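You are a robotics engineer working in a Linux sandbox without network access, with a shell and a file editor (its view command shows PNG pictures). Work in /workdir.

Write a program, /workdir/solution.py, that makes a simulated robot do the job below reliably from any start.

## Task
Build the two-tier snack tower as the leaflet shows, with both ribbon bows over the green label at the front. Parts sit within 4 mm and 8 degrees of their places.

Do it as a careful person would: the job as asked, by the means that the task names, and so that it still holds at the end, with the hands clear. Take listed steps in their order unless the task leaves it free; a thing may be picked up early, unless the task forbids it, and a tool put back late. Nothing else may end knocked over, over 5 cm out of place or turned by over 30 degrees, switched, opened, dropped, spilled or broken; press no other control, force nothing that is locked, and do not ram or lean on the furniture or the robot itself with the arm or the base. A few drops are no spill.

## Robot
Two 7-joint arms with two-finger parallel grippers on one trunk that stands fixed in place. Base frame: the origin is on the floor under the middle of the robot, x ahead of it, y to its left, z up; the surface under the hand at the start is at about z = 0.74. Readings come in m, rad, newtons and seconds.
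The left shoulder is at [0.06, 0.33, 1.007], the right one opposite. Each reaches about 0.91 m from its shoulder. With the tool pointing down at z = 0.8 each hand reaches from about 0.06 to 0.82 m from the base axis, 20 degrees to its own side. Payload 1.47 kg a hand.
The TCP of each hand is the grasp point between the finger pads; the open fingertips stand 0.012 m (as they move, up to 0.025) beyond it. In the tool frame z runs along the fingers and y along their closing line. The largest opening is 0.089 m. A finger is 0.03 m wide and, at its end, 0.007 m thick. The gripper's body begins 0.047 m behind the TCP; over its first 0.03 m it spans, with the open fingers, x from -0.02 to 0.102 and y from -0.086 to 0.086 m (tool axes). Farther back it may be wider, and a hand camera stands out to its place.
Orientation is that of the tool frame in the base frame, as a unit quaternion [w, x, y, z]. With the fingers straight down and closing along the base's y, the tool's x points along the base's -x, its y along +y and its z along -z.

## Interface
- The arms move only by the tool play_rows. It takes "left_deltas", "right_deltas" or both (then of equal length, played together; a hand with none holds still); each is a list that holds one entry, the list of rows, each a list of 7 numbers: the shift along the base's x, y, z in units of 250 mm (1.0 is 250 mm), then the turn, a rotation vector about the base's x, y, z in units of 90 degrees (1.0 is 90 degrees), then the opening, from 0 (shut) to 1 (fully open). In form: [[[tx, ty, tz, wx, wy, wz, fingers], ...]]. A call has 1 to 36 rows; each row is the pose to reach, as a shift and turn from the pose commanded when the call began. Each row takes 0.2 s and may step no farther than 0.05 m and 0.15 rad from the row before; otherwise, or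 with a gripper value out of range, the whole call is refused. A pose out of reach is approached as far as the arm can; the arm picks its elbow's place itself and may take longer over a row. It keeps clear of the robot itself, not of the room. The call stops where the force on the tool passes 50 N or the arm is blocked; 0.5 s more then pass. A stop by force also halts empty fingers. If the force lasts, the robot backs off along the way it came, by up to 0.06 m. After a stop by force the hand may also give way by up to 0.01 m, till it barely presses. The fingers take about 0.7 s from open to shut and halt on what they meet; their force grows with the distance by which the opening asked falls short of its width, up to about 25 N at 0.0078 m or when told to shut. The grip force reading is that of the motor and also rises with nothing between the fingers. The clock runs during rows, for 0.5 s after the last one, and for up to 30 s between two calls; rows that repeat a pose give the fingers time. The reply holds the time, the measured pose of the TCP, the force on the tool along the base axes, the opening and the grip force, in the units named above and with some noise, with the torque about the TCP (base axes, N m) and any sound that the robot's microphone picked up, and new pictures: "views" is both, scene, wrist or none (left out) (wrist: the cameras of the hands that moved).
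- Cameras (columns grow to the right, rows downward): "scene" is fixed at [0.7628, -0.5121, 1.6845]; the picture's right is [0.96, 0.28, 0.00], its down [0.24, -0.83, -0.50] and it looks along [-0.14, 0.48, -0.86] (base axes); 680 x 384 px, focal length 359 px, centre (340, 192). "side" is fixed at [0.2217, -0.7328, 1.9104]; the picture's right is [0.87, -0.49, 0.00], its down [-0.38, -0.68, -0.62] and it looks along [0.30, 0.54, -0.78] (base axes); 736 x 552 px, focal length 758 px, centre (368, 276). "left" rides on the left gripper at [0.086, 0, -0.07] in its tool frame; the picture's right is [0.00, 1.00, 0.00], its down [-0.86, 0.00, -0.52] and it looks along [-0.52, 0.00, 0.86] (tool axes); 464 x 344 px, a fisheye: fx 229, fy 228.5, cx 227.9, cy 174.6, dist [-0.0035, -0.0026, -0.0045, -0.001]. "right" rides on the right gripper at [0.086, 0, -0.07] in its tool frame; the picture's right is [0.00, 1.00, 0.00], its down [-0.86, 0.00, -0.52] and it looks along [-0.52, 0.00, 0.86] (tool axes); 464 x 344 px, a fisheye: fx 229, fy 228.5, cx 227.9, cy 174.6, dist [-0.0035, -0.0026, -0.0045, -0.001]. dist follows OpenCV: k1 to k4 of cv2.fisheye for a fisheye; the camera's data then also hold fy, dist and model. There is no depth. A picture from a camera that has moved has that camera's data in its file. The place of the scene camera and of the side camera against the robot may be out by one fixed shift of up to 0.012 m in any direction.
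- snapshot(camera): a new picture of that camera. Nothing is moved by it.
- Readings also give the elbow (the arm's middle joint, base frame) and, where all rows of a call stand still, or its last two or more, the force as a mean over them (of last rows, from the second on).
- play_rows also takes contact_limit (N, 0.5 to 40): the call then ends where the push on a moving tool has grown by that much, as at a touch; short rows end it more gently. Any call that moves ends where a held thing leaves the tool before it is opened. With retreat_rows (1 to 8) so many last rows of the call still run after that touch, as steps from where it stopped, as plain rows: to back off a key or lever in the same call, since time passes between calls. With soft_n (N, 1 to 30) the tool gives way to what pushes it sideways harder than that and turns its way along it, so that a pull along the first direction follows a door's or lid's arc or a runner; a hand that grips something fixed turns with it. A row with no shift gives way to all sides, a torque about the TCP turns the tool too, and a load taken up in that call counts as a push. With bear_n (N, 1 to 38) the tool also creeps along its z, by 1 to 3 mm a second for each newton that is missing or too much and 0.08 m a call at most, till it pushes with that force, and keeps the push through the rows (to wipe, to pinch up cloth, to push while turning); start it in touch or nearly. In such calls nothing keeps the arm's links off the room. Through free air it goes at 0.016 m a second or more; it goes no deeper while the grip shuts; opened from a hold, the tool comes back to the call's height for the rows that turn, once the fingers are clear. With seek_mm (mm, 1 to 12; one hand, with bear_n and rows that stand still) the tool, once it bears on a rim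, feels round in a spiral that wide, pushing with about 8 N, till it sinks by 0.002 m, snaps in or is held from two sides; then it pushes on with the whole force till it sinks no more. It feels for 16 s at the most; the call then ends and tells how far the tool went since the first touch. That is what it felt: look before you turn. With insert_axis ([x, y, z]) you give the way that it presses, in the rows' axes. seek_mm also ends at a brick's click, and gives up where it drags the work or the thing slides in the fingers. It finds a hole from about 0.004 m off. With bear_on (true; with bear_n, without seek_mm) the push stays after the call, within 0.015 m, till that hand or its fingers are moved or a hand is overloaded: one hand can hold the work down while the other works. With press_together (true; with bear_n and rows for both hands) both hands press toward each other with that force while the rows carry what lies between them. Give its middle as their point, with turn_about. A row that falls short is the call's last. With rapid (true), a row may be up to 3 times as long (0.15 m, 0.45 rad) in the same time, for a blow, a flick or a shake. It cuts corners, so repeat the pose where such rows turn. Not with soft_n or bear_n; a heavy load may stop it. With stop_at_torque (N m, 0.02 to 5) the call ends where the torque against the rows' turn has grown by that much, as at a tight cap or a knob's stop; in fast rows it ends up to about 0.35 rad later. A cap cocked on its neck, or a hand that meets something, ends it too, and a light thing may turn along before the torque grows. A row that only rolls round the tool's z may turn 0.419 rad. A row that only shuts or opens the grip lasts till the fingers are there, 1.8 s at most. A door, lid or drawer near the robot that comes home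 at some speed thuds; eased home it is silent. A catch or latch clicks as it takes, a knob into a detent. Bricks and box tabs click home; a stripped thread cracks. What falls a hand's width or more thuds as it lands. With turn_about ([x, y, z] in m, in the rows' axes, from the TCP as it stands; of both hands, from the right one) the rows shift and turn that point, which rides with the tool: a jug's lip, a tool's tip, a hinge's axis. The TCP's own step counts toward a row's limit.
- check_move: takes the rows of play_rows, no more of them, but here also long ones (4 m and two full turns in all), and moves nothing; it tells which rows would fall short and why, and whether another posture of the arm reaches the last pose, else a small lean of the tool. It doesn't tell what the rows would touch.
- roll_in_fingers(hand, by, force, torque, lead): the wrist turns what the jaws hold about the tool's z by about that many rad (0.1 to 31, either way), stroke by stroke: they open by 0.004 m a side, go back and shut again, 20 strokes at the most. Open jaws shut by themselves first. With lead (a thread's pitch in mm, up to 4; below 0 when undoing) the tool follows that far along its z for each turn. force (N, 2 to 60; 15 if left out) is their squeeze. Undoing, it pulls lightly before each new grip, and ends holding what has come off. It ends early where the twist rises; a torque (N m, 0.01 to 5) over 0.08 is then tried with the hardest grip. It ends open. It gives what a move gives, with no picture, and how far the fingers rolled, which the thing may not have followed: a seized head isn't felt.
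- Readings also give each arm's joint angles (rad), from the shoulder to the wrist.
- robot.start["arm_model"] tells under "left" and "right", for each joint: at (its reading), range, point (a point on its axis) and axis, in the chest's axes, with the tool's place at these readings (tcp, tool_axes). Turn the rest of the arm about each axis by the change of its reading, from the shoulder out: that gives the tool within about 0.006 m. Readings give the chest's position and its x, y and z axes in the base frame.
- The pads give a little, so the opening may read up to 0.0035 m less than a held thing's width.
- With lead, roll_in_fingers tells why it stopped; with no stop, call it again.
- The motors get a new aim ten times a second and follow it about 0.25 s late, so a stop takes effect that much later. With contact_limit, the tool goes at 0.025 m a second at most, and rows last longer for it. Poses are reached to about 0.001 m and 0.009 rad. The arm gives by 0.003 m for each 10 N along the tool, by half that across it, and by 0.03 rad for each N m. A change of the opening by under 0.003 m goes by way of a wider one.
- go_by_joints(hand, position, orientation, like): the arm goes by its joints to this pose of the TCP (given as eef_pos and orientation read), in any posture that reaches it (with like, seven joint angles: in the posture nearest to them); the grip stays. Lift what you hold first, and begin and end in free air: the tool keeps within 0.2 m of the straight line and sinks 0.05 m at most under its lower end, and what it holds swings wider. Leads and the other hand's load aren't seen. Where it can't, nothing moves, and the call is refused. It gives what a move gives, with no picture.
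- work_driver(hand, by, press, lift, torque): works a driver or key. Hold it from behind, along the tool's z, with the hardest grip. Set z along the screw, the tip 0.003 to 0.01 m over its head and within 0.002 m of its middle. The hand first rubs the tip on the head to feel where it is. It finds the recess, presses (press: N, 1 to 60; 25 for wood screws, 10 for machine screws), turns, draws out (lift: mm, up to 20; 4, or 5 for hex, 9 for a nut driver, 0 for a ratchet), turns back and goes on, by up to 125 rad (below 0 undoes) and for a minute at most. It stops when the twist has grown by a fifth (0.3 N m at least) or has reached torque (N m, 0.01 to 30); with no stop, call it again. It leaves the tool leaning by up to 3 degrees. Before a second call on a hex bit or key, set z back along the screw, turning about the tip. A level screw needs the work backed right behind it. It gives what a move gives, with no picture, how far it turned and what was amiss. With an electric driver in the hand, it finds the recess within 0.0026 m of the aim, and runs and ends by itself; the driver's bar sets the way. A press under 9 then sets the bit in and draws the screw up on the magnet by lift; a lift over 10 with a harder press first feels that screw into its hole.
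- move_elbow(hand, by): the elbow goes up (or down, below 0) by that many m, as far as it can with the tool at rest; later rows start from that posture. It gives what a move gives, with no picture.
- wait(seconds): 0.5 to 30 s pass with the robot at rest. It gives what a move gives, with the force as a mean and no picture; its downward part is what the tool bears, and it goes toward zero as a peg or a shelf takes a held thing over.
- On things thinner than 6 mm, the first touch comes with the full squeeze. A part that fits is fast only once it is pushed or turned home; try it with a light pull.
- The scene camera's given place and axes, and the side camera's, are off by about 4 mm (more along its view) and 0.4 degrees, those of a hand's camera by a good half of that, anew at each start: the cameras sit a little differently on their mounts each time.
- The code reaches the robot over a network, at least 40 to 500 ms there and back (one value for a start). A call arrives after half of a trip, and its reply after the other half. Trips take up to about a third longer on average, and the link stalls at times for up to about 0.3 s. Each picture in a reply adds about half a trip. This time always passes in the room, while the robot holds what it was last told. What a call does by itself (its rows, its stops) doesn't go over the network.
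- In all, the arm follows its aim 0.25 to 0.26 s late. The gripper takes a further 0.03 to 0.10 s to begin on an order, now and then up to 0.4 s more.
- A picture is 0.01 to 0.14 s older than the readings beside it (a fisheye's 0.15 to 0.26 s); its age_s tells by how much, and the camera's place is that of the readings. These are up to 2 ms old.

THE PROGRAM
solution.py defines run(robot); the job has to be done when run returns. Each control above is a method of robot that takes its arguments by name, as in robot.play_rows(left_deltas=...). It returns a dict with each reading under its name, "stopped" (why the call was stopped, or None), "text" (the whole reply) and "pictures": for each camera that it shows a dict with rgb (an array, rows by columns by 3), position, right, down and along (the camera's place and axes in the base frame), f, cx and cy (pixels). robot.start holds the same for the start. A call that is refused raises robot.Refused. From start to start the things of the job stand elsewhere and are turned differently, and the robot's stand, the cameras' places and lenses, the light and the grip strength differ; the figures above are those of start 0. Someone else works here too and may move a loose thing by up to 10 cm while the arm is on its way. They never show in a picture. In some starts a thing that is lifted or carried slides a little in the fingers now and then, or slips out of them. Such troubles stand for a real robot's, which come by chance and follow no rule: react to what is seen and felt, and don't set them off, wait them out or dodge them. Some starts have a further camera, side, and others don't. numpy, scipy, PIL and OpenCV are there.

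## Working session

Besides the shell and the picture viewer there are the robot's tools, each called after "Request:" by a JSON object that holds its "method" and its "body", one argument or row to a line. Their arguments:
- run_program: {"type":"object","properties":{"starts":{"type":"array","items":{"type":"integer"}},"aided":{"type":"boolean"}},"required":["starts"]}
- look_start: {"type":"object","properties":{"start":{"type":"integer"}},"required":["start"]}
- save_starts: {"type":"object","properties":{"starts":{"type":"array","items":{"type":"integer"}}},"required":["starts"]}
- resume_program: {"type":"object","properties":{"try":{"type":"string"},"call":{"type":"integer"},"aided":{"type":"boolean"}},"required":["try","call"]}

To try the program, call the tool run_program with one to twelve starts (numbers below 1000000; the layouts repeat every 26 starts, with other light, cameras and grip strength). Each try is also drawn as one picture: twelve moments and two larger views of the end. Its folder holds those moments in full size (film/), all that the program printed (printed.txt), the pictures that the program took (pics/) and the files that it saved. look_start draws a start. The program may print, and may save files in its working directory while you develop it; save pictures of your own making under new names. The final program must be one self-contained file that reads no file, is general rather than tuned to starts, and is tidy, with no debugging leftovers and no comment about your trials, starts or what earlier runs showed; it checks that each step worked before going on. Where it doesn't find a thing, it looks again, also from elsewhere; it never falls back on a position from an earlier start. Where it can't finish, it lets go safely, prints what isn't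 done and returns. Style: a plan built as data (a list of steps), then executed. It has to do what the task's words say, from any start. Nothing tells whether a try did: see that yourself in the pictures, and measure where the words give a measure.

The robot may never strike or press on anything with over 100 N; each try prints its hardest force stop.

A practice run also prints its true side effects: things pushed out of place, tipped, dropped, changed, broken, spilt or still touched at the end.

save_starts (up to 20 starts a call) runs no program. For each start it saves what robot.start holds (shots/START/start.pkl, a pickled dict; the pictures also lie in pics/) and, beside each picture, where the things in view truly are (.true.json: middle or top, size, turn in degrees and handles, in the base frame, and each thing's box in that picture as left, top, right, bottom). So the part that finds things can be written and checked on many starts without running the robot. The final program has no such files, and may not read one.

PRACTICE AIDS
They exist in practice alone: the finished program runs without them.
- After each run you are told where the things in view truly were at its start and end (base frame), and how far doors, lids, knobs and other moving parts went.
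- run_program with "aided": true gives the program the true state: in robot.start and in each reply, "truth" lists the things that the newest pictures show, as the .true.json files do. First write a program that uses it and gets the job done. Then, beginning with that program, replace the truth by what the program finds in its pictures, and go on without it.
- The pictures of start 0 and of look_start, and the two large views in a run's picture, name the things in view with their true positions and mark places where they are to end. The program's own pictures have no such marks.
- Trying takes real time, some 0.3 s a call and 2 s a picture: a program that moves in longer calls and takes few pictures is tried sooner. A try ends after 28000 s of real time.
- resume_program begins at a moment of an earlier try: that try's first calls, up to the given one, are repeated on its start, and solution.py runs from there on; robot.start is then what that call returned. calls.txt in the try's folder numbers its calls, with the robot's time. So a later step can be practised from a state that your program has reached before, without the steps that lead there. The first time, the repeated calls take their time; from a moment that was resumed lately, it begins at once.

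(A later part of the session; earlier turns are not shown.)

View /tmp/a.png

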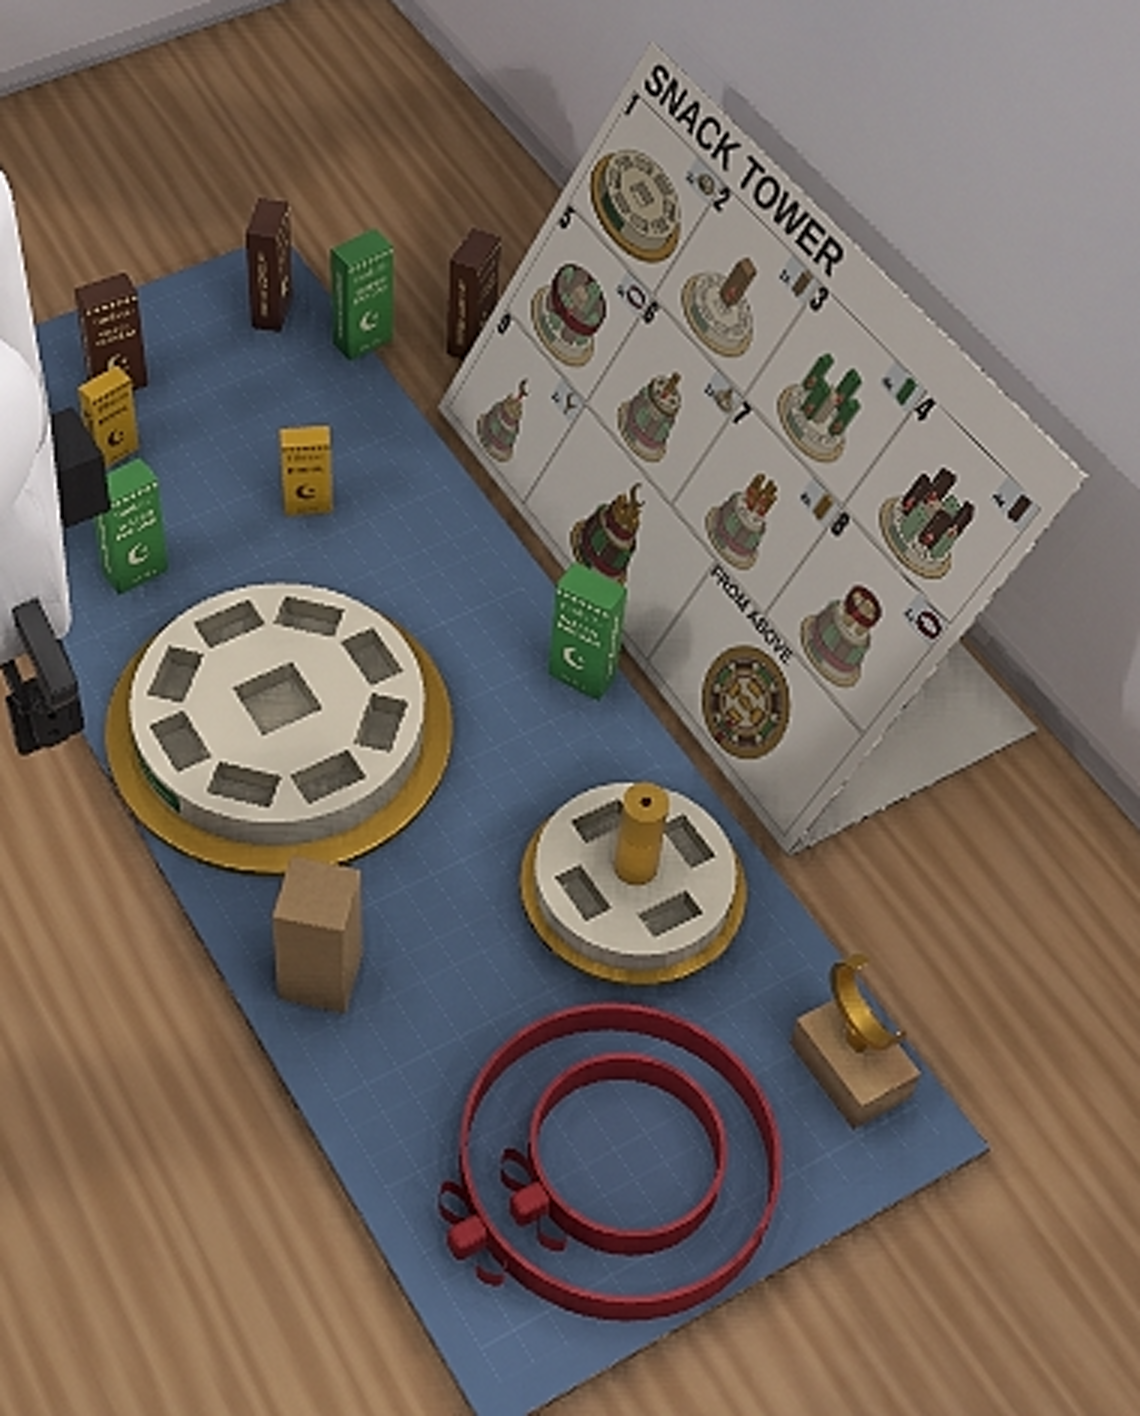

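```bash
cd /workdir; cat > /tmp/sum.py <<'E'
import json,glob,pickle
for s in range(26):
    th={}
    for f in glob.glob(f'shots/{s}/pics/*.true.json'):
        for t in json.load(open(f))['things']:
            th[(t['name'],tuple(t['centre']))]=t
    st=pickle.load(open(f'shots/{s}/start.pkl','rb'))
    print('---',s,list(st['pictures']),st['left_eef_pos'],st['right_eef_pos'],st['chest position'],st['left_orientation'], st['pictures']['scene']['position'])
    print('   ',' | '.join(f"{t['name'][:5]} {t['centre'][0]:.2f},{t['centre'][1]:.2f},{t['foot_top_z'][0]:.3f} y{t['yaw']:.0f}"+(f" TILT{t['tilt']} top{t['foot_top_z'][1]}" if t['tilt'] else '') for k,t in sorted(th.items()) if t['name'][:3] in('tow','upp','lar','car') or t['tilt']))
    P=[t['centre'] for t in th.values() if t['name'][:3] in('pan','cho','tof')]
    import numpy as np
    P=np.array(P); d=np.linalg.norm(P[:,None,:2]-P[None,:,:2],axis=2)+np.eye(len(P))
    print('    range',P.min(0),P.max(0),'mind',d.min().round(3))
E
python3 /tmp/sum.py
python3 -c "
import cv2,numpy as np
for k in range(3):
    ims=[]
    for s in range(k*9,k*9+9):
        im=cv2.imread(f'/workdir/shots/{s%26}/pics/000_scene.png'); cv2.putText(im,str(s),(10,30),0,1,(0,0,255),2); ims.append(im)
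    cv2.imwrite(f'/tmp/m{k}.png',np.vstack([np.hstack(ims[i*3:i*3+3]) for i in range(3)]))
"
```

```text
--- 0 ['scene', 'right', 'left', 'side'] [0.462, 0.268, 1.0325] [0.3773, -0.104, 1.0804] [-0.0001, 0.0, 1.007] [0.0, 0.0, 1.0, 0.0] [ 0.7628 -0.5121  1.6845]
    card  0.50,-0.16,0.749 y47 | large 0.58,-0.34,0.749 y-90 | tower 0.56,0.01,0.749 y-90 | upper 0.69,-0.20,0.749 y-90
    range [ 0.334 -0.05   0.775] [0.844 0.42  0.795] mind 0.065
--- 1 ['scene', 'right', 'left', 'side'] [0.3548, 0.2972, 1.0927] [0.3846, -0.0751, 1.0766] [0.0001, 0.0002, 1.0069] [0.0, -0.001, 1.0, 0.0] [ 0.8755 -0.4406  1.6427]
    card  0.50,-0.12,0.749 y28 | large 0.58,-0.29,0.749 y-90 | tower 0.66,0.06,0.749 y178 | upper 0.69,-0.15,0.749 y-90
    range [0.457 0.048 0.784] [0.8   0.516 0.795] mind 0.049
--- 2 ['scene', 'right', 'left', 'side'] [0.4382, 0.1493, 1.0487] [0.5518, -0.3092, 1.0054] [0.0001, -0.0001, 1.0072] [0.0, 0.0, 1.0, 0.0] [ 0.0219 -0.6684  1.969 ]
    card  0.47,-0.34,0.749 y88 | large 0.58,-0.49,0.749 y-90 | panda 0.39,-0.01,0.740 y-11 TILT90 top0.778 | tower 0.59,-0.16,0.749 y-90 | upper 0.69,-0.35,0.749 y-90
    range [ 0.388 -0.139  0.759] [0.773 0.322 0.795] mind 0.054
--- 3 ['scene', 'right', 'left', 'side'] [0.42, 0.1942, 1.0102] [0.3653, -0.141, 1.0792] [0.0, 0.0, 1.0069] [0.0, 0.0, 1.0, 0.0] [ 0.3597 -0.6239  1.6594]
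    card  0.49,-0.23,0.749 y-5 | choco 0.38,0.24,0.740 y-92 TILT90 top0.778 | choco 0.78,0.45,0.740 y170 TILT90 top0.778 | choco 0.84,0.26,0.740 y161 TILT90 top0.778 | large 0.58,-0.38,0.749 y-90 | panda 0.85,0.18,0.740 y-94 TILT90 top0.778 | tower 0.59,-0.05,0.749 y-90 | upper 0.69,-0.24,0.749 y-90
    range [ 0.383 -0.05   0.759] [0.852 0.449 0.795] mind 0.05
--- 4 ['scene', 'right', 'left', 'side'] [0.442, 0.2704, 1.0285] [0.3883, -0.053, 1.0865] [-0.0, -0.0, 1.007] [0.0, 0.0, 1.0, 0.0] [ 0.4582 -0.6284  1.5244]
    card  0.47,-0.14,0.749 y-12 | choco 0.69,0.59,0.740 y-180 TILT90 top0.778 | large 0.58,-0.29,0.749 y-90 | panda 0.38,0.32,0.740 y-91 TILT90 top0.762 | panda 0.69,0.51,0.739 y179 TILT63 top0.801 | toffe 0.52,0.51,0.740 y5 TILT90 top0.756 | toffe 0.83,0.36,0.740 y-86 TILT90 top0.756 | tower 0.59,0.04,0.749 y-90 | upper 0.69,-0.15,0.749 y-90
    range [0.382 0.193 0.748] [0.909 0.593 0.795] mind 0.048
--- 5 ['scene', 'right', 'left', 'side'] [0.2011, 0.5873, 1.012] [0.4613, -0.0375, 1.0134] [-0.0, 0.0001, 1.0068] [0.0, 0.0, 1.0, 0.0] [0.1582 0.6021 1.752 ]
    card  0.47,-0.14,0.749 y135 | large 0.58,-0.29,0.749 y-90 | panda 0.84,0.32,0.740 y-86 TILT90 top0.762 | tower 0.47,0.08,0.749 y66 | upper 0.69,-0.15,0.749 y-90
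    range [0.487 0.117 0.751] [0.836 0.539 0.795] mind 0.051
--- 6 ['scene', 'right', 'left', 'side'] [0.4061, 0.2223, 1.0991] [0.4197, -0.1952, 1.0499] [0.0, -0.0001, 1.007] [0.0, -0.001, 1.0, 0.0] [ 0.3869 -0.7845  1.3939]
    card  0.56,-0.21,0.749 y-40 | large 0.58,-0.39,0.749 y-90 | toffe 0.73,0.42,0.740 y173 TILT90 top0.756 | tower 0.59,-0.06,0.749 y-90 | upper 0.69,-0.25,0.749 y-90
    range [0.463 0.062 0.748] [0.881 0.442 0.795] mind 0.065
--- 7 ['scene', 'right', 'left', 'side'] [0.402, 0.229, 1.0686] [0.4752, -0.125, 1.0426] [0.0002, 0.0001, 1.0069] [0.001, -0.001, 1.0, 0.0] [ 0.8776 -0.8261  1.8391]
    card  0.50,-0.18,0.749 y-168 | choco 0.83,0.35,0.740 y-87 TILT90 top0.762 | large 0.58,-0.34,0.749 y-90 | tower 0.59,-0.01,0.749 y-90 | upper 0.69,-0.20,0.749 y-90
    range [0.474 0.098 0.751] [0.833 0.483 0.795] mind 0.045
--- 8 ['scene', 'right', 'left', 'side'] [0.4651, 0.3039, 1.0058] [0.4453, -0.1259, 1.0481] [-0.0, 0.0001, 1.0069] [0.0, -0.001, 1.0, 0.0] [ 0.8766 -0.5452  1.6291]
    card  0.47,-0.11,0.740 y-151 | choco 0.74,0.50,0.740 y0 TILT90 top0.762 | large 0.63,-0.34,0.749 y-90 | panda 0.89,0.30,0.740 y86 TILT90 top0.762 | toffe 0.46,0.09,0.740 y-86 TILT90 top0.756 | tower 0.65,-0.01,0.749 y-90 | upper 0.74,-0.20,0.749 y-90
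    range [0.44  0.04  0.748] [0.892 0.497 0.795] mind 0.054
--- 9 ['scene', 'right', 'left', 'side'] [0.2419, 0.5608, 1.0654] [0.437, -0.1525, 1.0271] [0.0, -0.0001, 1.007] [0.0, 0.0, 1.0, 0.0] [ 0.6983 -0.598   1.6774]
    card  0.39,0.21,0.740 y75 TILT90 top0.78 | large 0.58,-0.29,0.749 y-90 | panda 0.40,-0.07,0.740 y92 TILT90 top0.762 | tower 0.59,0.04,0.749 y-90 | upper 0.69,-0.15,0.749 y-90
    range [ 0.397 -0.072  0.751] [0.877 0.503 0.795] mind 0.073
--- 10 ['scene', 'right', 'left', 'side'] [0.4722, 0.2497, 0.9952] [0.4391, -0.1467, 1.0362] [0.0001, -0.0001, 1.0071] [0.0, 0.0, 1.0, 0.0] [-0.0316 -1.3234  1.855 ]
    card  0.58,-0.26,0.749 y10 | choco 0.39,0.27,0.740 y83 TILT90 top0.762 | large 0.58,-0.39,0.749 y-90 | panda 0.38,-0.07,0.740 y11 TILT90 top0.778 | tower 0.59,-0.06,0.749 y-90 | upper 0.69,-0.25,0.749 y-90
    range [ 0.383 -0.083  0.751] [0.834 0.448 0.795] mind 0.049
--- 11 ['scene', 'right', 'left', 'side'] [0.4018, 0.2296, 1.0316] [0.4543, -0.09, 1.0055] [-0.0001, 0.0, 1.0071] [0.001, -0.001, 1.0, 0.0] [ 0.6611 -0.5174  1.6637]
    card  0.49,-0.15,0.749 y-13 | large 0.58,-0.29,0.749 y-90 | panda 0.55,0.54,0.740 y-106 TILT90 top0.778 | tower 0.64,0.04,0.749 y179 | upper 0.69,-0.15,0.749 y-90
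    range [0.478 0.181 0.759] [0.901 0.542 0.795] mind 0.053
--- 12 ['scene', 'right', 'left', 'side'] [0.239, 0.5629, 1.0581] [0.3825, -0.0844, 1.0759] [0.0002, -0.0, 1.0071] [0.0, 0.0, 1.0, -0.001] [ 0.7084 -0.7277  1.492 ]
    card  0.48,0.02,0.749 y56 | large 0.57,-0.29,0.749 y-90 | tower 0.64,0.04,0.749 y179 | upper 0.69,-0.15,0.749 y-90
    range [0.454 0.209 0.775] [0.836 0.555 0.795] mind 0.062
--- 13 ['scene', 'right', 'left', 'side'] [0.3674, 0.1353, 1.0771] [0.4299, -0.1716, 1.0409] [0.0002, 0.0, 1.0069] [0.0, 0.0, 1.0, 0.0] [ 0.7693 -1.1281  2.1428]
    card  0.51,-0.20,0.749 y-54 | large 0.58,-0.34,0.749 y-90 | panda 0.39,0.29,0.740 y-97 TILT90 top0.762 | panda 0.62,0.48,0.740 y179 TILT90 top0.762 | panda 0.84,0.41,0.740 y19 TILT90 top0.778 | toffe 0.40,0.03,0.740 y-168 TILT90 top0.772 | tower 0.59,-0.01,0.749 y-90 | upper 0.69,-0.20,0.749 y-90
    range [0.391 0.027 0.751] [0.845 0.482 0.795] mind 0.077
--- 14 ['scene', 'right', 'left', 'side'] [0.3976, 0.2369, 1.0905] [0.458, -0.0682, 1.0324] [-0.0, 0.0001, 1.0069] [0.0, -0.001, 1.0, 0.0] [ 0.5238 -0.7641  1.4061]
    card  0.42,0.01,0.740 y-95 | large 0.58,-0.29,0.749 y-90 | panda 0.38,0.08,0.740 y100 TILT90 top0.762 | toffe 0.82,0.39,0.740 y92 TILT90 top0.756 | tower 0.59,0.04,0.749 y-90 | upper 0.69,-0.15,0.749 y-90
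    range [0.375 0.042 0.748] [0.823 0.522 0.795] mind 0.06
--- 15 ['scene', 'right', 'left', 'side'] [0.4195, 0.3306, 1.038] [0.3881, -0.0535, 1.0996] [0.0003, 0.0, 1.007] [0.0, 0.0, 1.0, 0.0] [ 0.8585 -0.5138  1.4952]
    card  0.39,0.05,0.740 y-113 TILT90 top0.78 | large 0.58,-0.19,0.749 y-90 | toffe 0.46,0.62,0.740 y-169 TILT90 top0.756 | tower 0.59,0.14,0.749 y-90 | upper 0.69,-0.05,0.749 y-90
    range [0.461 0.224 0.748] [0.822 0.654 0.795] mind 0.065
--- 16 ['scene', 'right', 'left', 'side'] [0.4123, 0.2104, 1.0682] [0.444, -0.1312, 0.9953] [-0.0, -0.0003, 1.007] [0.0, 0.0, 1.0, 0.0] [ 0.7094 -1.0121  1.7311]
    card  0.38,-0.19,0.740 y14 TILT90 top0.78 | large 0.58,-0.39,0.749 y-90 | panda 0.40,0.03,0.740 y-88 TILT90 top0.762 | tower 0.59,-0.06,0.749 y-90 | upper 0.69,-0.25,0.749 y-90
    range [0.397 0.034 0.751] [0.867 0.423 0.795] mind 0.047
--- 17 ['scene', 'right', 'left', 'side'] [0.4997, 0.4136, 1.0164] [0.3898, -0.0378, 1.0921] [-0.0001, 0.0002, 1.0071] [0.0, 0.0, 1.0, 0.0] [ 0.2892 -0.4615  1.6078]
    card  0.54,-0.12,0.749 y171 | large 0.63,-0.29,0.749 y-90 | panda 0.45,0.09,0.740 y-94 TILT90 top0.762 | tower 0.65,0.04,0.749 y-90 | upper 0.74,-0.15,0.749 y-90
    range [0.447 0.093 0.751] [0.872 0.524 0.795] mind 0.055
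--- 18 ['scene', 'right', 'left', 'side'] [0.4626, 0.1885, 0.9953] [0.4245, -0.1847, 1.0625] [0.0001, 0.0001, 1.007] [0.0, -0.001, 1.0, 0.0] [ 0.4866 -1.0375  2.2852]
    card  0.50,-0.22,0.749 y-89 | choco 0.55,0.45,0.740 y-176 TILT90 top0.778 | large 0.58,-0.39,0.749 y-90 | tower 0.59,-0.06,0.749 y-90 | upper 0.69,-0.25,0.749 y-90
    range [ 0.494 -0.129  0.759] [0.88  0.446 0.795] mind 0.056
--- 19 ['scene', 'right', 'left', 'side'] [0.4397, 0.1443, 1.0215] [0.4277, -0.177, 1.0263] [-0.0001, 0.0001, 1.0071] [0.0, 0.0, 1.0, 0.0] [ 0.3219 -0.8082  1.3761]
    card  0.74,-0.13,0.749 y161 | large 0.58,-0.40,0.749 y-90 | panda 0.85,0.26,0.740 y96 TILT90 top0.762 | toffe 0.40,0.21,0.740 y-93 TILT90 top0.756 | tower 0.49,-0.19,0.749 y5 | upper 0.69,-0.26,0.749 y-90
    range [ 0.403 -0.01   0.748] [0.903 0.4   0.795] mind 0.065
--- 20 ['scene', 'right', 'left', 'side'] [0.4275, 0.1775, 1.0433] [0.3783, -0.1015, 1.101] [0.0, -0.0, 1.007] [0.0, 0.0, 1.0, 0.0] [ 0.3387 -0.6997  1.5439]
    card  0.38,-0.19,0.740 y1 TILT90 top0.78 | large 0.58,-0.39,0.749 y-90 | toffe 0.41,-0.10,0.740 y-92 TILT90 top0.756 | tower 0.59,-0.06,0.749 y-90 | upper 0.69,-0.25,0.749 y-90
    range [ 0.41  -0.105  0.748] [0.799 0.437 0.795] mind 0.048
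--- 21 ['scene', 'right', 'left', 'side'] [0.3794, 0.2646, 1.0681] [0.3899, -0.0361, 1.0748] [-0.0, -0.0001, 1.0072] [0.001, 0.0, 1.0, 0.0] [ 0.4786 -0.9172  1.7592]
    card  0.75,-0.01,0.749 y81 | large 0.58,-0.29,0.749 y-90 | panda 0.39,0.11,0.740 y169 TILT90 top0.778 | toffe 0.70,0.53,0.740 y1 TILT90 top0.756 | tower 0.59,0.04,0.749 y-90 | upper 0.69,-0.15,0.749 y-90
    range [0.389 0.079 0.748] [0.821 0.526 0.795] mind 0.062
--- 22 ['scene', 'right', 'left', 'side'] [0.4616, 0.2685, 1.0101] [0.3718, -0.1232, 1.0828] [0.0001, -0.0002, 1.0069] [0.001, -0.001, 1.0, 0.0] [ 0.202  -0.5255  2.0024]
    card  0.93,-0.26,0.740 y151 | choco 0.52,0.54,0.740 y3 TILT90 top0.762 | large 0.58,-0.29,0.749 y-90 | tower 0.59,0.04,0.749 y-90 | upper 0.69,-0.15,0.749 y-90
    range [0.386 0.147 0.751] [0.88  0.539 0.795] mind 0.055
--- 23 ['scene', 'right', 'left', 'side'] [0.4242, 0.185, 1.0565] [0.448, -0.1158, 1.0279] [-0.0002, 0.0001, 1.007] [0.0, 0.0, 1.0, 0.0] [ 0.8563 -0.5105  1.6761]
    card  0.63,-0.20,0.749 y-25 | large 0.63,-0.34,0.749 y-90 | tower 0.56,0.00,0.749 y-83 | upper 0.74,-0.20,0.749 y-90
    range [0.473 0.122 0.775] [0.941 0.449 0.795] mind 0.066
--- 24 ['scene', 'right', 'left', 'side'] [0.4391, 0.1464, 1.0406] [0.4393, -0.146, 1.0256] [0.0001, 0.0, 1.007] [0.0, 0.0, 1.0, 0.0] [ 0.3509 -0.7855  1.4997]
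    card  0.57,-0.28,0.749 y145 | choco 0.44,0.16,0.740 y-81 TILT90 top0.762 | large 0.63,-0.44,0.749 y-90 | toffe 0.44,-0.02,0.740 y131 TILT90 top0.772 | tower 0.70,-0.04,0.749 y-180 | upper 0.74,-0.30,0.749 y-90
    range [ 0.436 -0.017  0.751] [0.904 0.395 0.795] mind 0.053
--- 25 ['scene', 'right', 'left', 'side'] [0.3981, 0.2363, 1.0976] [0.4501, -0.1075, 1.0431] [-0.0001, 0.0002, 1.0069] [0.0, -0.001, 1.0, 0.0] [ 0.6898 -0.4459  1.7023]
    card  0.47,-0.15,0.749 y160 | choco 0.39,0.23,0.740 y-99 TILT90 top0.762 | choco 0.51,0.54,0.740 y170 TILT90 top0.778 | large 0.58,-0.29,0.749 y-90 | panda 0.85,0.43,0.740 y-9 TILT90 top0.778 | tower 0.59,0.04,0.749 y-90 | upper 0.69,-0.15,0.749 y-90
    range [0.385 0.097 0.751] [0.855 0.538 0.795] mind 0.06
```

View /tmp/m0.png

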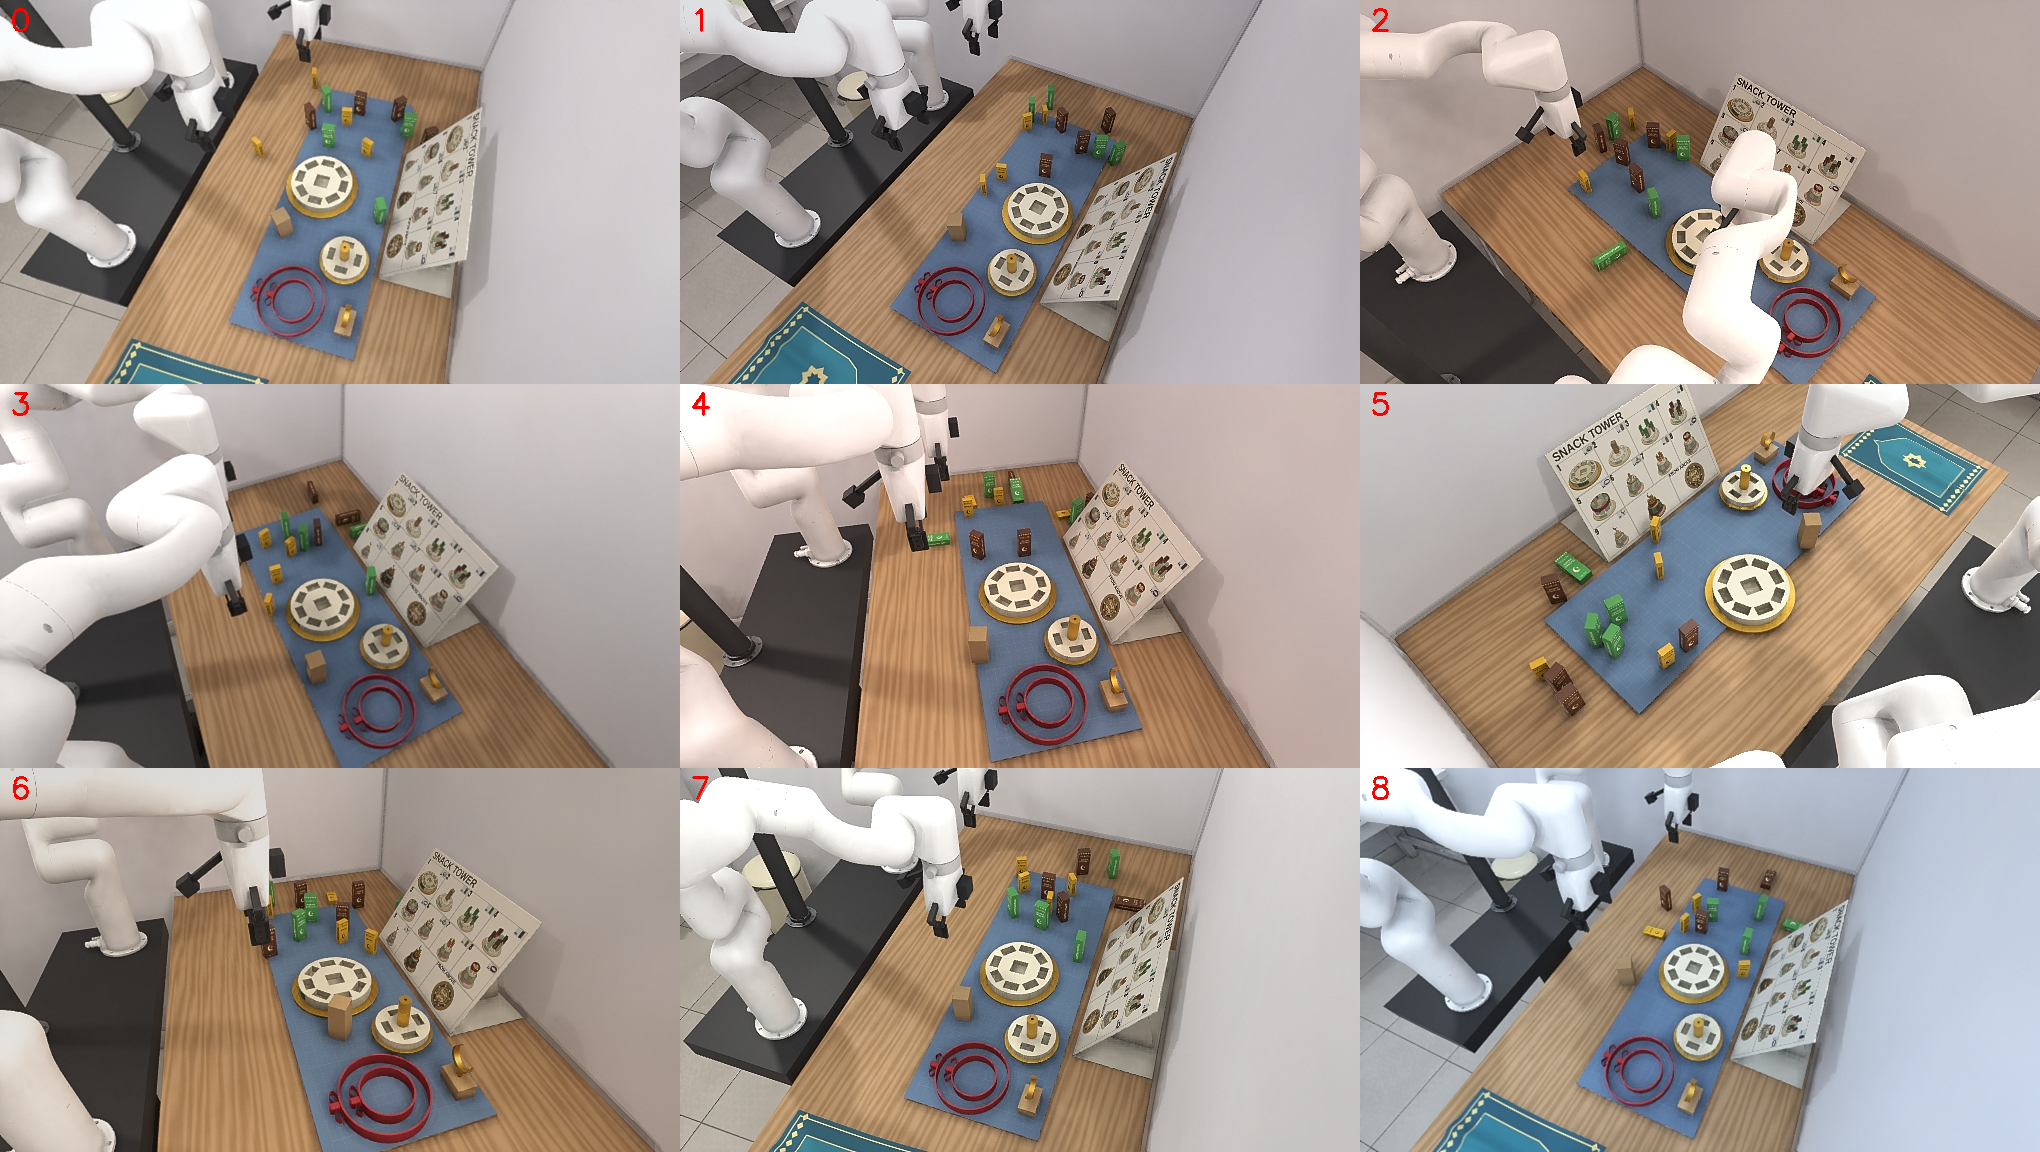

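View /tmp/m1.png

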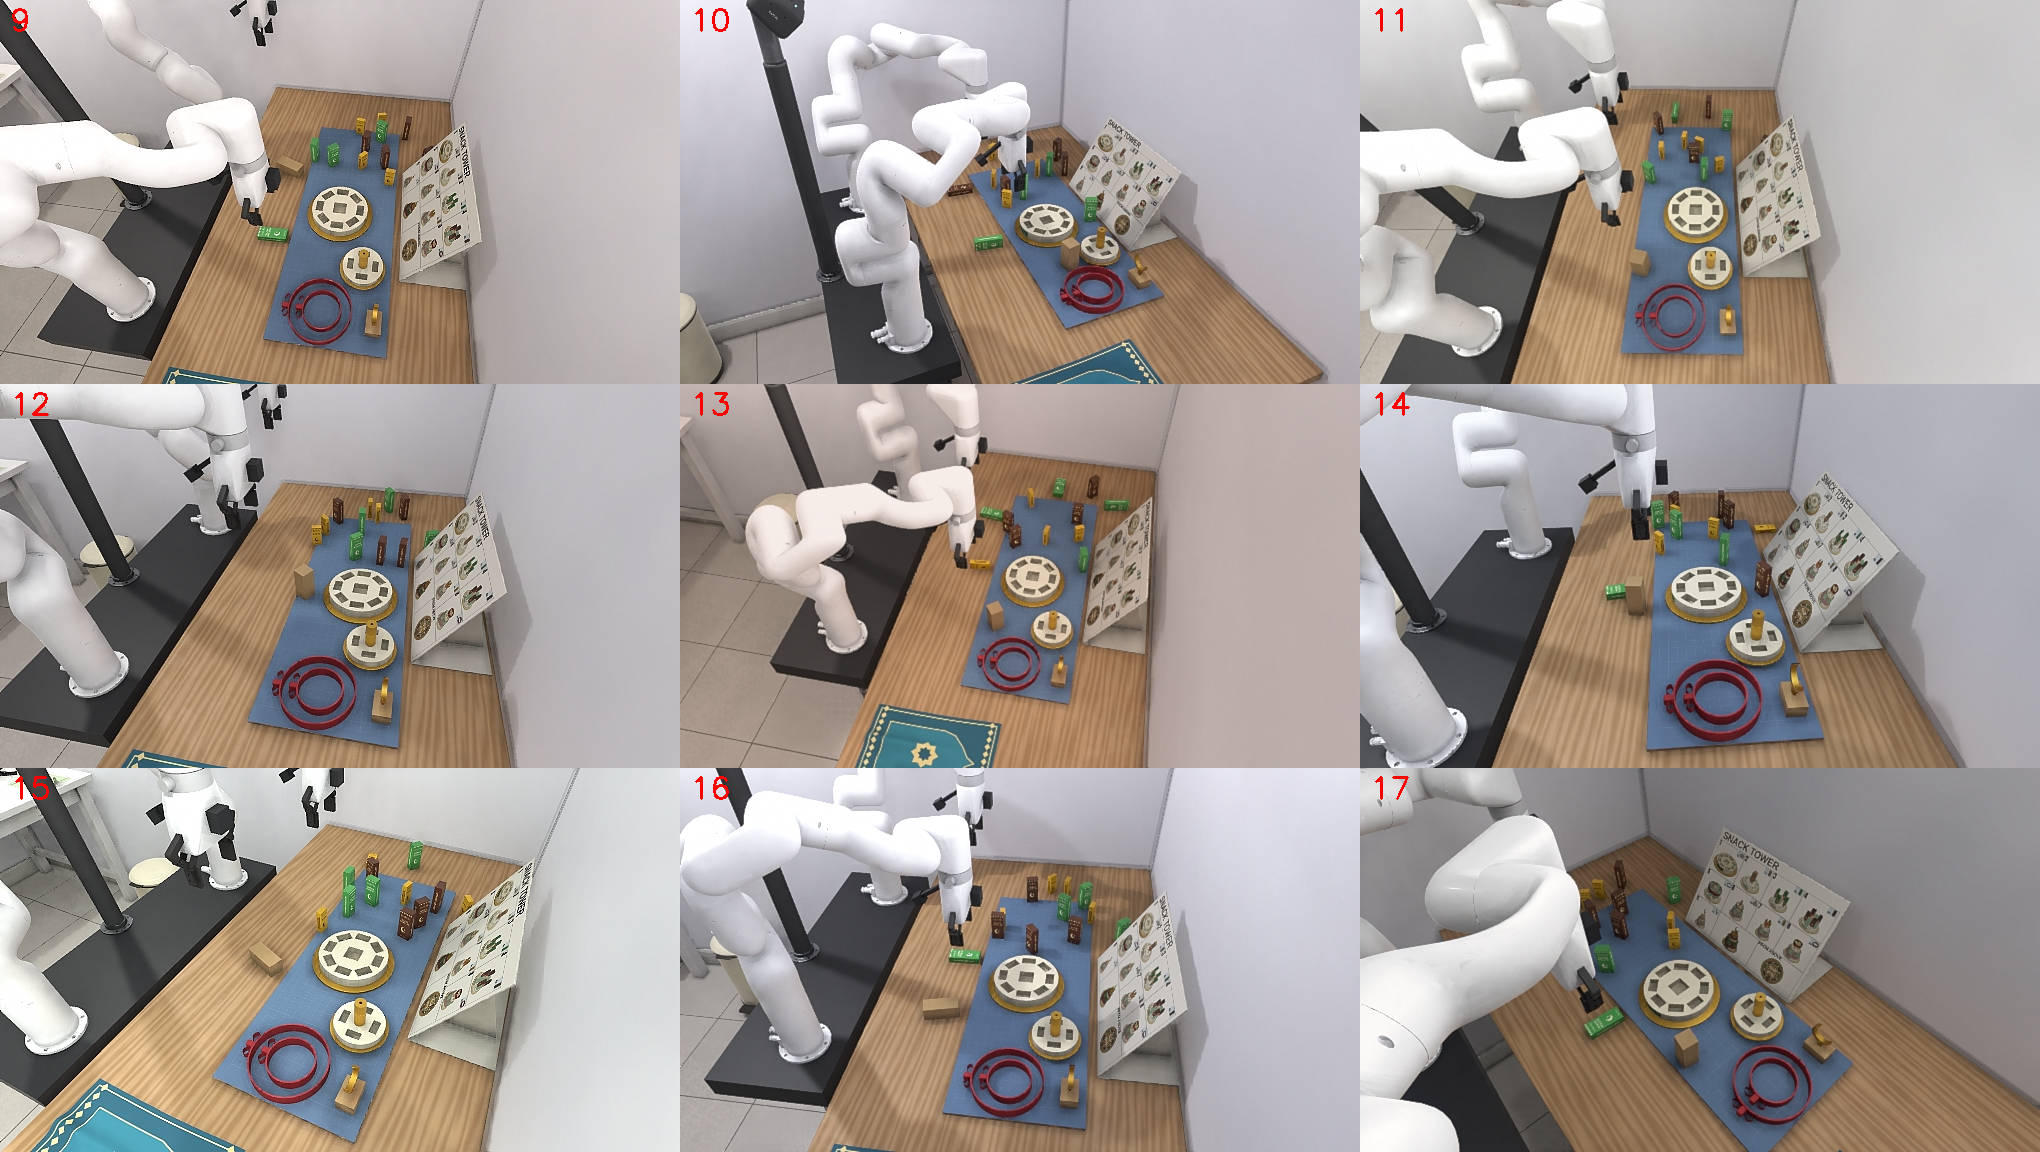

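View /tmp/m2.png

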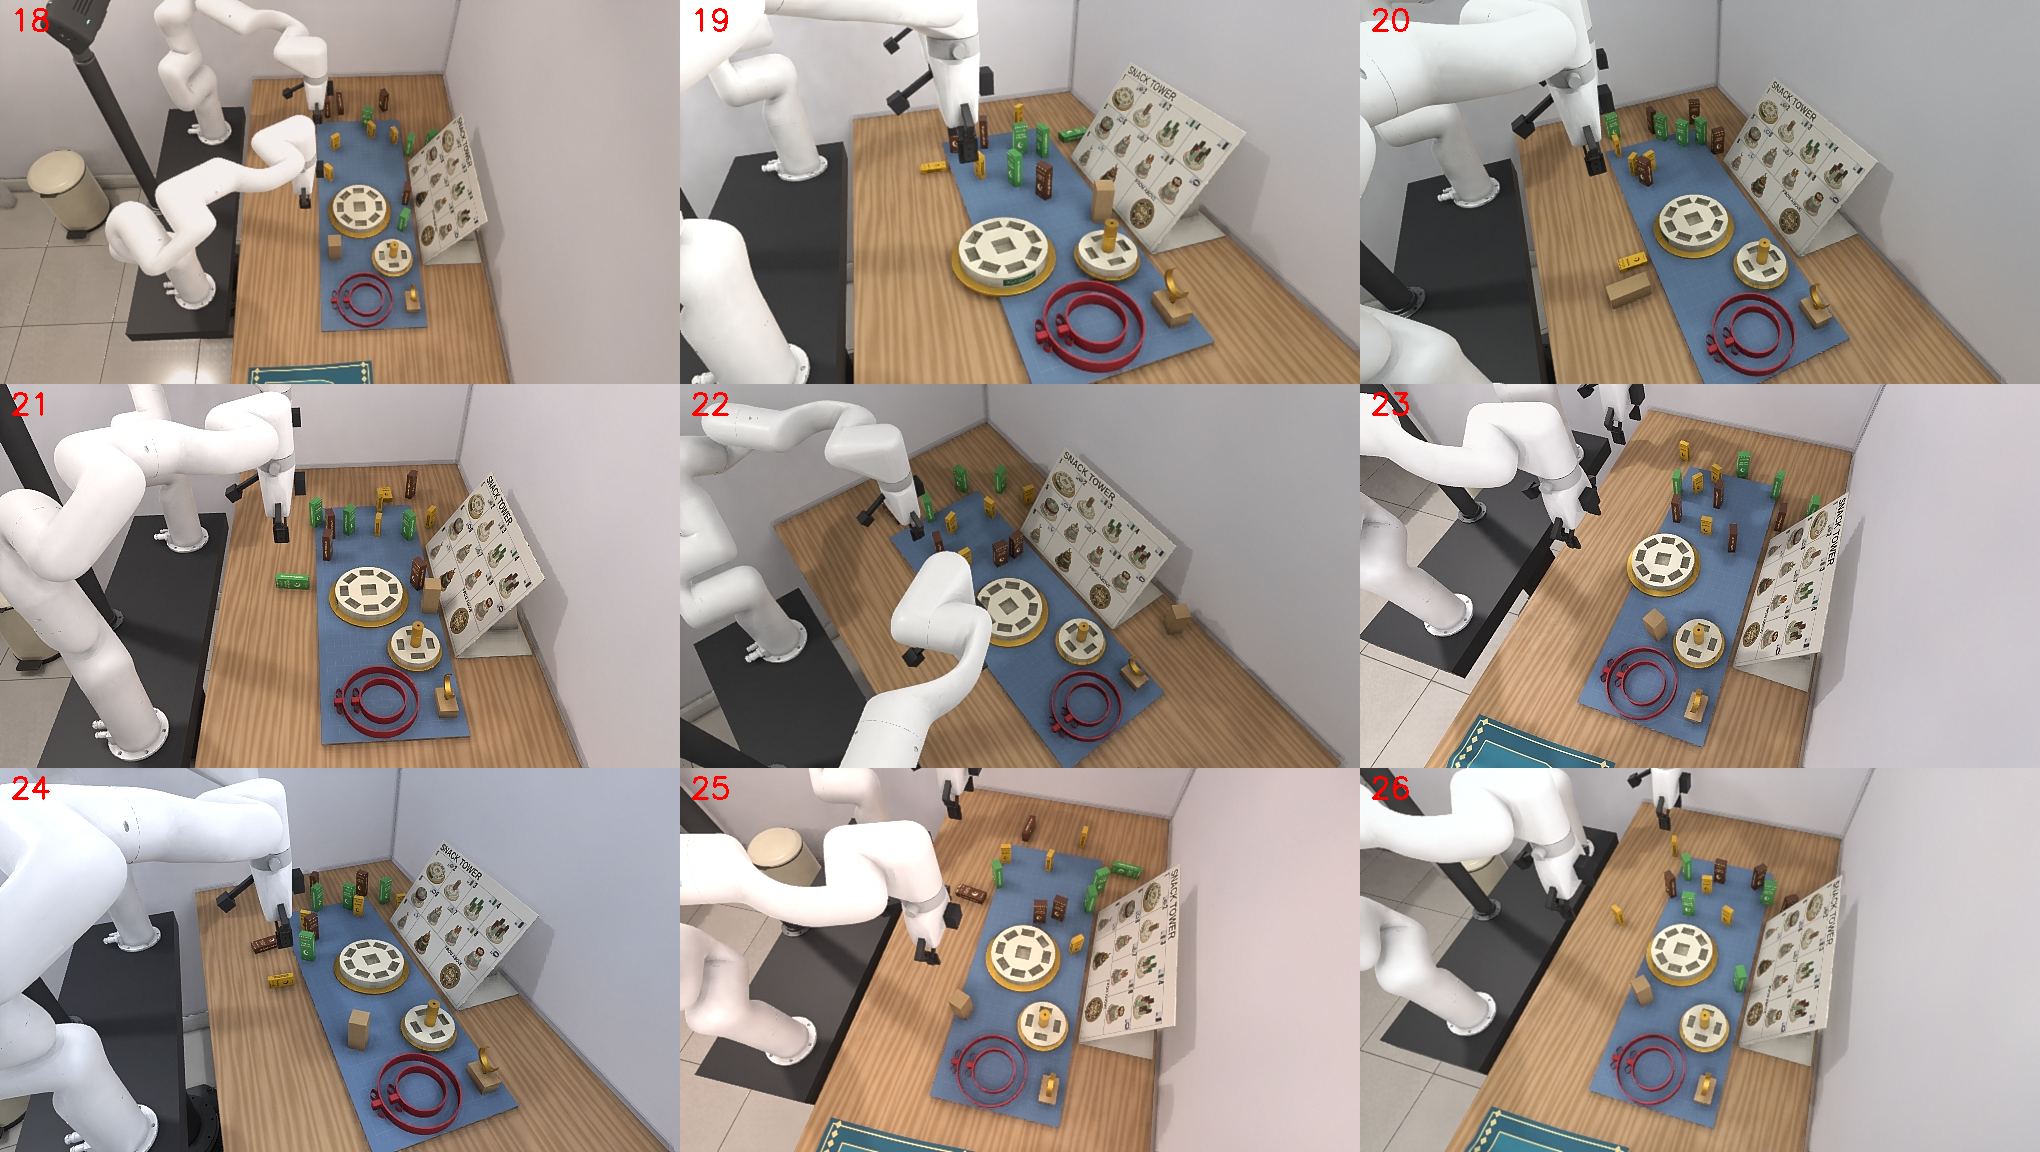

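Request:
{"method": "look_start", "body": {
  "start": 19
}}

```text
clock: 0.0
left_eef_pos: [0.4397, 0.1443, 1.0215]
left_orientation: [0.0, 0.0, 1.0, 0.0]
left_force: [-0.1, 0.1, -0.9]
left_torque: [-0.01, 0.01, 0.02]
left_gripper_width: 0.0885
left_grip_force: 0.1
left_joint angles: [1.002, -0.213, -0.499, 2.08, -0.106, 1.251, -2.595]
left_elbow: [0.0694, 0.3588, 1.3028]
right_eef_pos: [0.4277, -0.177, 1.0263]
right_orientation: [0.0, 0.0, 1.0, 0.0]
right_force: [0.4, 0.4, 0.3]
right_torque: [-0.01, 0.0, 0.0]
right_gripper_width: 0.0888
right_grip_force: 0.1
right_joint angles: [1.361, -0.422, -0.817, 2.138, -0.314, 1.314, -2.47]
right_elbow: [0.0772, -0.4241, 1.2899]
chest position: [-0.0001, 0.0001, 1.0071]
chest axes: [[1.0, 0.0004, 0.0], [-0.0004, 1.0, 0.0], [0.0, 0.0, 1.0]]
pictures: runs/003_start19/pics/000_scene.png, runs/003_start19/pics/000_right.png, runs/003_start19/pics/000_left.png, runs/003_start19/pics/000_side.png
```

View /workdir/runs/003_start19/pics/000_side.png

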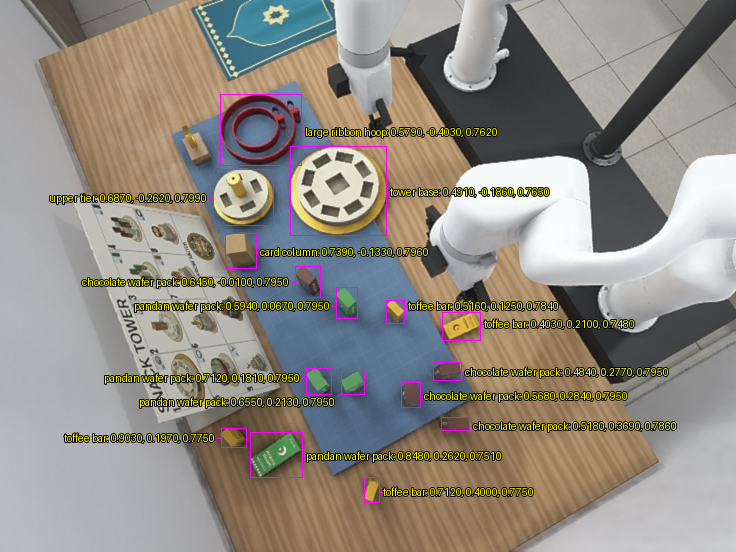

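```bash
cd /workdir; python3 -c "
import pickle,numpy as np
for s in range(26):
    st=pickle.load(open(f'shots/{s}/start.pkl','rb'))
    p=st['pictures']
    print(s,[(c,p[c]['rgb'].shape[:2],p[c]['f']) for c in p], p['side']['position'], p['left']['cx'],p['right']['cx'],p['left']['dist'])
" | cut -c1-230
```

```text
0 [('scene', (384, 680), 358.7), ('right', (344, 464), 229.0), ('left', (344, 464), 229.0), ('side', (552, 736), 758.3)] [ 0.2217 -0.7328  1.9104] 227.9 227.9 [-0.0035 -0.0026 -0.0045 -0.001 ]
1 [('scene', (384, 680), 341.1), ('right', (344, 464), 229.0), ('left', (344, 464), 229.0), ('side', (552, 736), 758.3)] [0.1724 0.3355 2.1578] 227.9 227.9 [-0.0035 -0.0026 -0.0045 -0.001 ]
2 [('scene', (384, 680), 527.5), ('right', (344, 464), 229.0), ('left', (344, 464), 229.0), ('side', (552, 736), 638.5)] [ 0.698  -0.069   1.8647] 227.9 227.9 [-0.0035 -0.0026 -0.0045 -0.001 ]
3 [('scene', (384, 680), 376.3), ('right', (344, 464), 229.0), ('left', (344, 464), 229.0), ('side', (552, 736), 643.0)] [0.3001 0.1969 1.8703] 227.9 227.9 [-0.0035 -0.0026 -0.0045 -0.001 ]
4 [('scene', (384, 680), 371.1), ('right', (344, 464), 229.0), ('left', (344, 464), 229.0), ('side', (552, 736), 602.7)] [0.3266 0.1531 1.8672] 227.9 227.9 [-0.0035 -0.0026 -0.0045 -0.001 ]
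5 [('scene', (384, 680), 490.6), ('right', (344, 464), 229.0), ('left', (344, 464), 229.0), ('side', (552, 736), 465.2)] [ 0.5489 -0.1216  1.939 ] 227.9 227.9 [-0.0035 -0.0026 -0.0045 -0.001 ]
6 [('scene', (384, 680), 389.2), ('right', (344, 464), 229.0), ('left', (344, 464), 229.0), ('side', (552, 736), 532.3)] [ 0.3719 -0.2563  1.7969] 227.9 227.9 [-0.0035 -0.0026 -0.0045 -0.001 ]
7 [('scene', (384, 680), 508.6), ('right', (344, 464), 229.0), ('left', (344, 464), 229.0), ('side', (552, 736), 709.4)] [ 0.3189 -0.1088  1.8036] 227.9 227.9 [-0.0035 -0.0026 -0.0045 -0.001 ]
8 [('scene', (384, 680), 342.1), ('right', (344, 464), 229.0), ('left', (344, 464), 229.0), ('side', (552, 736), 758.3)] [ 0.206  -0.9699  1.6267] 227.9 227.9 [-0.0035 -0.0026 -0.0045 -0.001 ]
9 [('scene', (384, 680), 338.6), ('right', (344, 464), 229.0), ('left', (344, 464), 229.0), ('side', (552, 736), 758.3)] [-0.1185 -0.9091  2.2241] 227.9 227.9 [-0.0035 -0.0026 -0.0045 -0.001 ]
10 [('scene', (384, 680), 527.5), ('right', (344, 464), 229.0), ('left', (344, 464), 229.0), ('side', (552, 736), 438.4)] [0.3416 0.2365 1.8355] 227.9 227.9 [-0.0035 -0.0026 -0.0045 -0.001 ]
11 [('scene', (384, 680), 319.0), ('right', (344, 464), 229.0), ('left', (344, 464), 229.0), ('side', (552, 736), 637.0)] [0.3265 0.2355 1.8239] 227.9 227.9 [-0.0035 -0.0026 -0.0045 -0.001 ]
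12 [('scene', (384, 680), 364.2), ('right', (344, 464), 229.0), ('left', (344, 464), 229.0), ('side', (552, 736), 742.7)] [0.2861 0.2065 1.9048] 227.9 227.9 [-0.0035 -0.0026 -0.0045 -0.001 ]
13 [('scene', (384, 680), 527.5), ('right', (344, 464), 229.0), ('left', (344, 464), 229.0), ('side', (552, 736), 600.2)] [0.338  0.1562 1.8576] 227.9 227.9 [-0.0035 -0.0026 -0.0045 -0.001 ]
14 [('scene', (384, 680), 391.1), ('right', (344, 464), 229.0), ('left', (344, 464), 229.0), ('side', (552, 736), 549.7)] [0.3177 0.3299 1.8398] 227.9 227.9 [-0.0035 -0.0026 -0.0045 -0.001 ]
15 [('scene', (384, 680), 387.3), ('right', (344, 464), 229.0), ('left', (344, 464), 229.0), ('side', (552, 736), 758.3)] [0.1981 0.5618 2.1194] 227.9 227.9 [-0.0035 -0.0026 -0.0045 -0.001 ]
16 [('scene', (384, 680), 480.5), ('right', (344, 464), 229.0), ('left', (344, 464), 229.0), ('side', (552, 736), 545.1)] [ 0.3595 -0.2624  1.8112] 227.9 227.9 [-0.0035 -0.0026 -0.0045 -0.001 ]
17 [('scene', (384, 680), 395.7), ('right', (344, 464), 229.0), ('left', (344, 464), 229.0), ('side', (552, 736), 624.1)] [0.3975 0.0949 1.8359] 227.9 227.9 [-0.0035 -0.0026 -0.0045 -0.001 ]
18 [('scene', (384, 680), 527.5), ('right', (344, 464), 229.0), ('left', (344, 464), 229.0), ('side', (552, 736), 562.2)] [0.2638 0.2358 1.8159] 227.9 227.9 [-0.0035 -0.0026 -0.0045 -0.001 ]
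19 [('scene', (384, 680), 423.7), ('right', (344, 464), 229.0), ('left', (344, 464), 229.0), ('side', (552, 736), 504.7)] [0.6605 0.2926 1.7926] 227.9 227.9 [-0.0035 -0.0026 -0.0045 -0.001 ]
20 [('scene', (384, 680), 382.2), ('right', (344, 464), 229.0), ('left', (344, 464), 229.0), ('side', (552, 736), 456.7)] [ 0.7972 -0.2673  1.8026] 227.9 227.9 [-0.0035 -0.0026 -0.0045 -0.001 ]
21 [('scene', (384, 680), 509.7), ('right', (344, 464), 229.0), ('left', (344, 464), 229.0), ('side', (552, 736), 667.6)] [ 0.2782 -0.1254  1.8259] 227.9 227.9 [-0.0035 -0.0026 -0.0045 -0.001 ]
22 [('scene', (384, 680), 517.7), ('right', (344, 464), 229.0), ('left', (344, 464), 229.0), ('side', (552, 736), 518.2)] [ 0.6142 -0.0425  1.883 ] 227.9 227.9 [-0.0035 -0.0026 -0.0045 -0.001 ]
23 [('scene', (384, 680), 369.4), ('right', (344, 464), 229.0), ('left', (344, 464), 229.0), ('side', (552, 736), 677.0)] [0.3837 0.1971 1.8196] 227.9 227.9 [-0.0035 -0.0026 -0.0045 -0.001 ]
24 [('scene', (384, 680), 385.6), ('right', (344, 464), 229.0), ('left', (344, 464), 229.0), ('side', (552, 736), 591.3)] [0.363  0.049  1.8551] 227.9 227.9 [-0.0035 -0.0026 -0.0045 -0.001 ]
25 [('scene', (384, 680), 367.8), ('right', (344, 464), 229.0), ('left', (344, 464), 229.0), ('side', (552, 736), 758.3)] [0.1746 0.152  2.1822] 227.9 227.9 [-0.0035 -0.0026 -0.0045 -0.001 ]
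```

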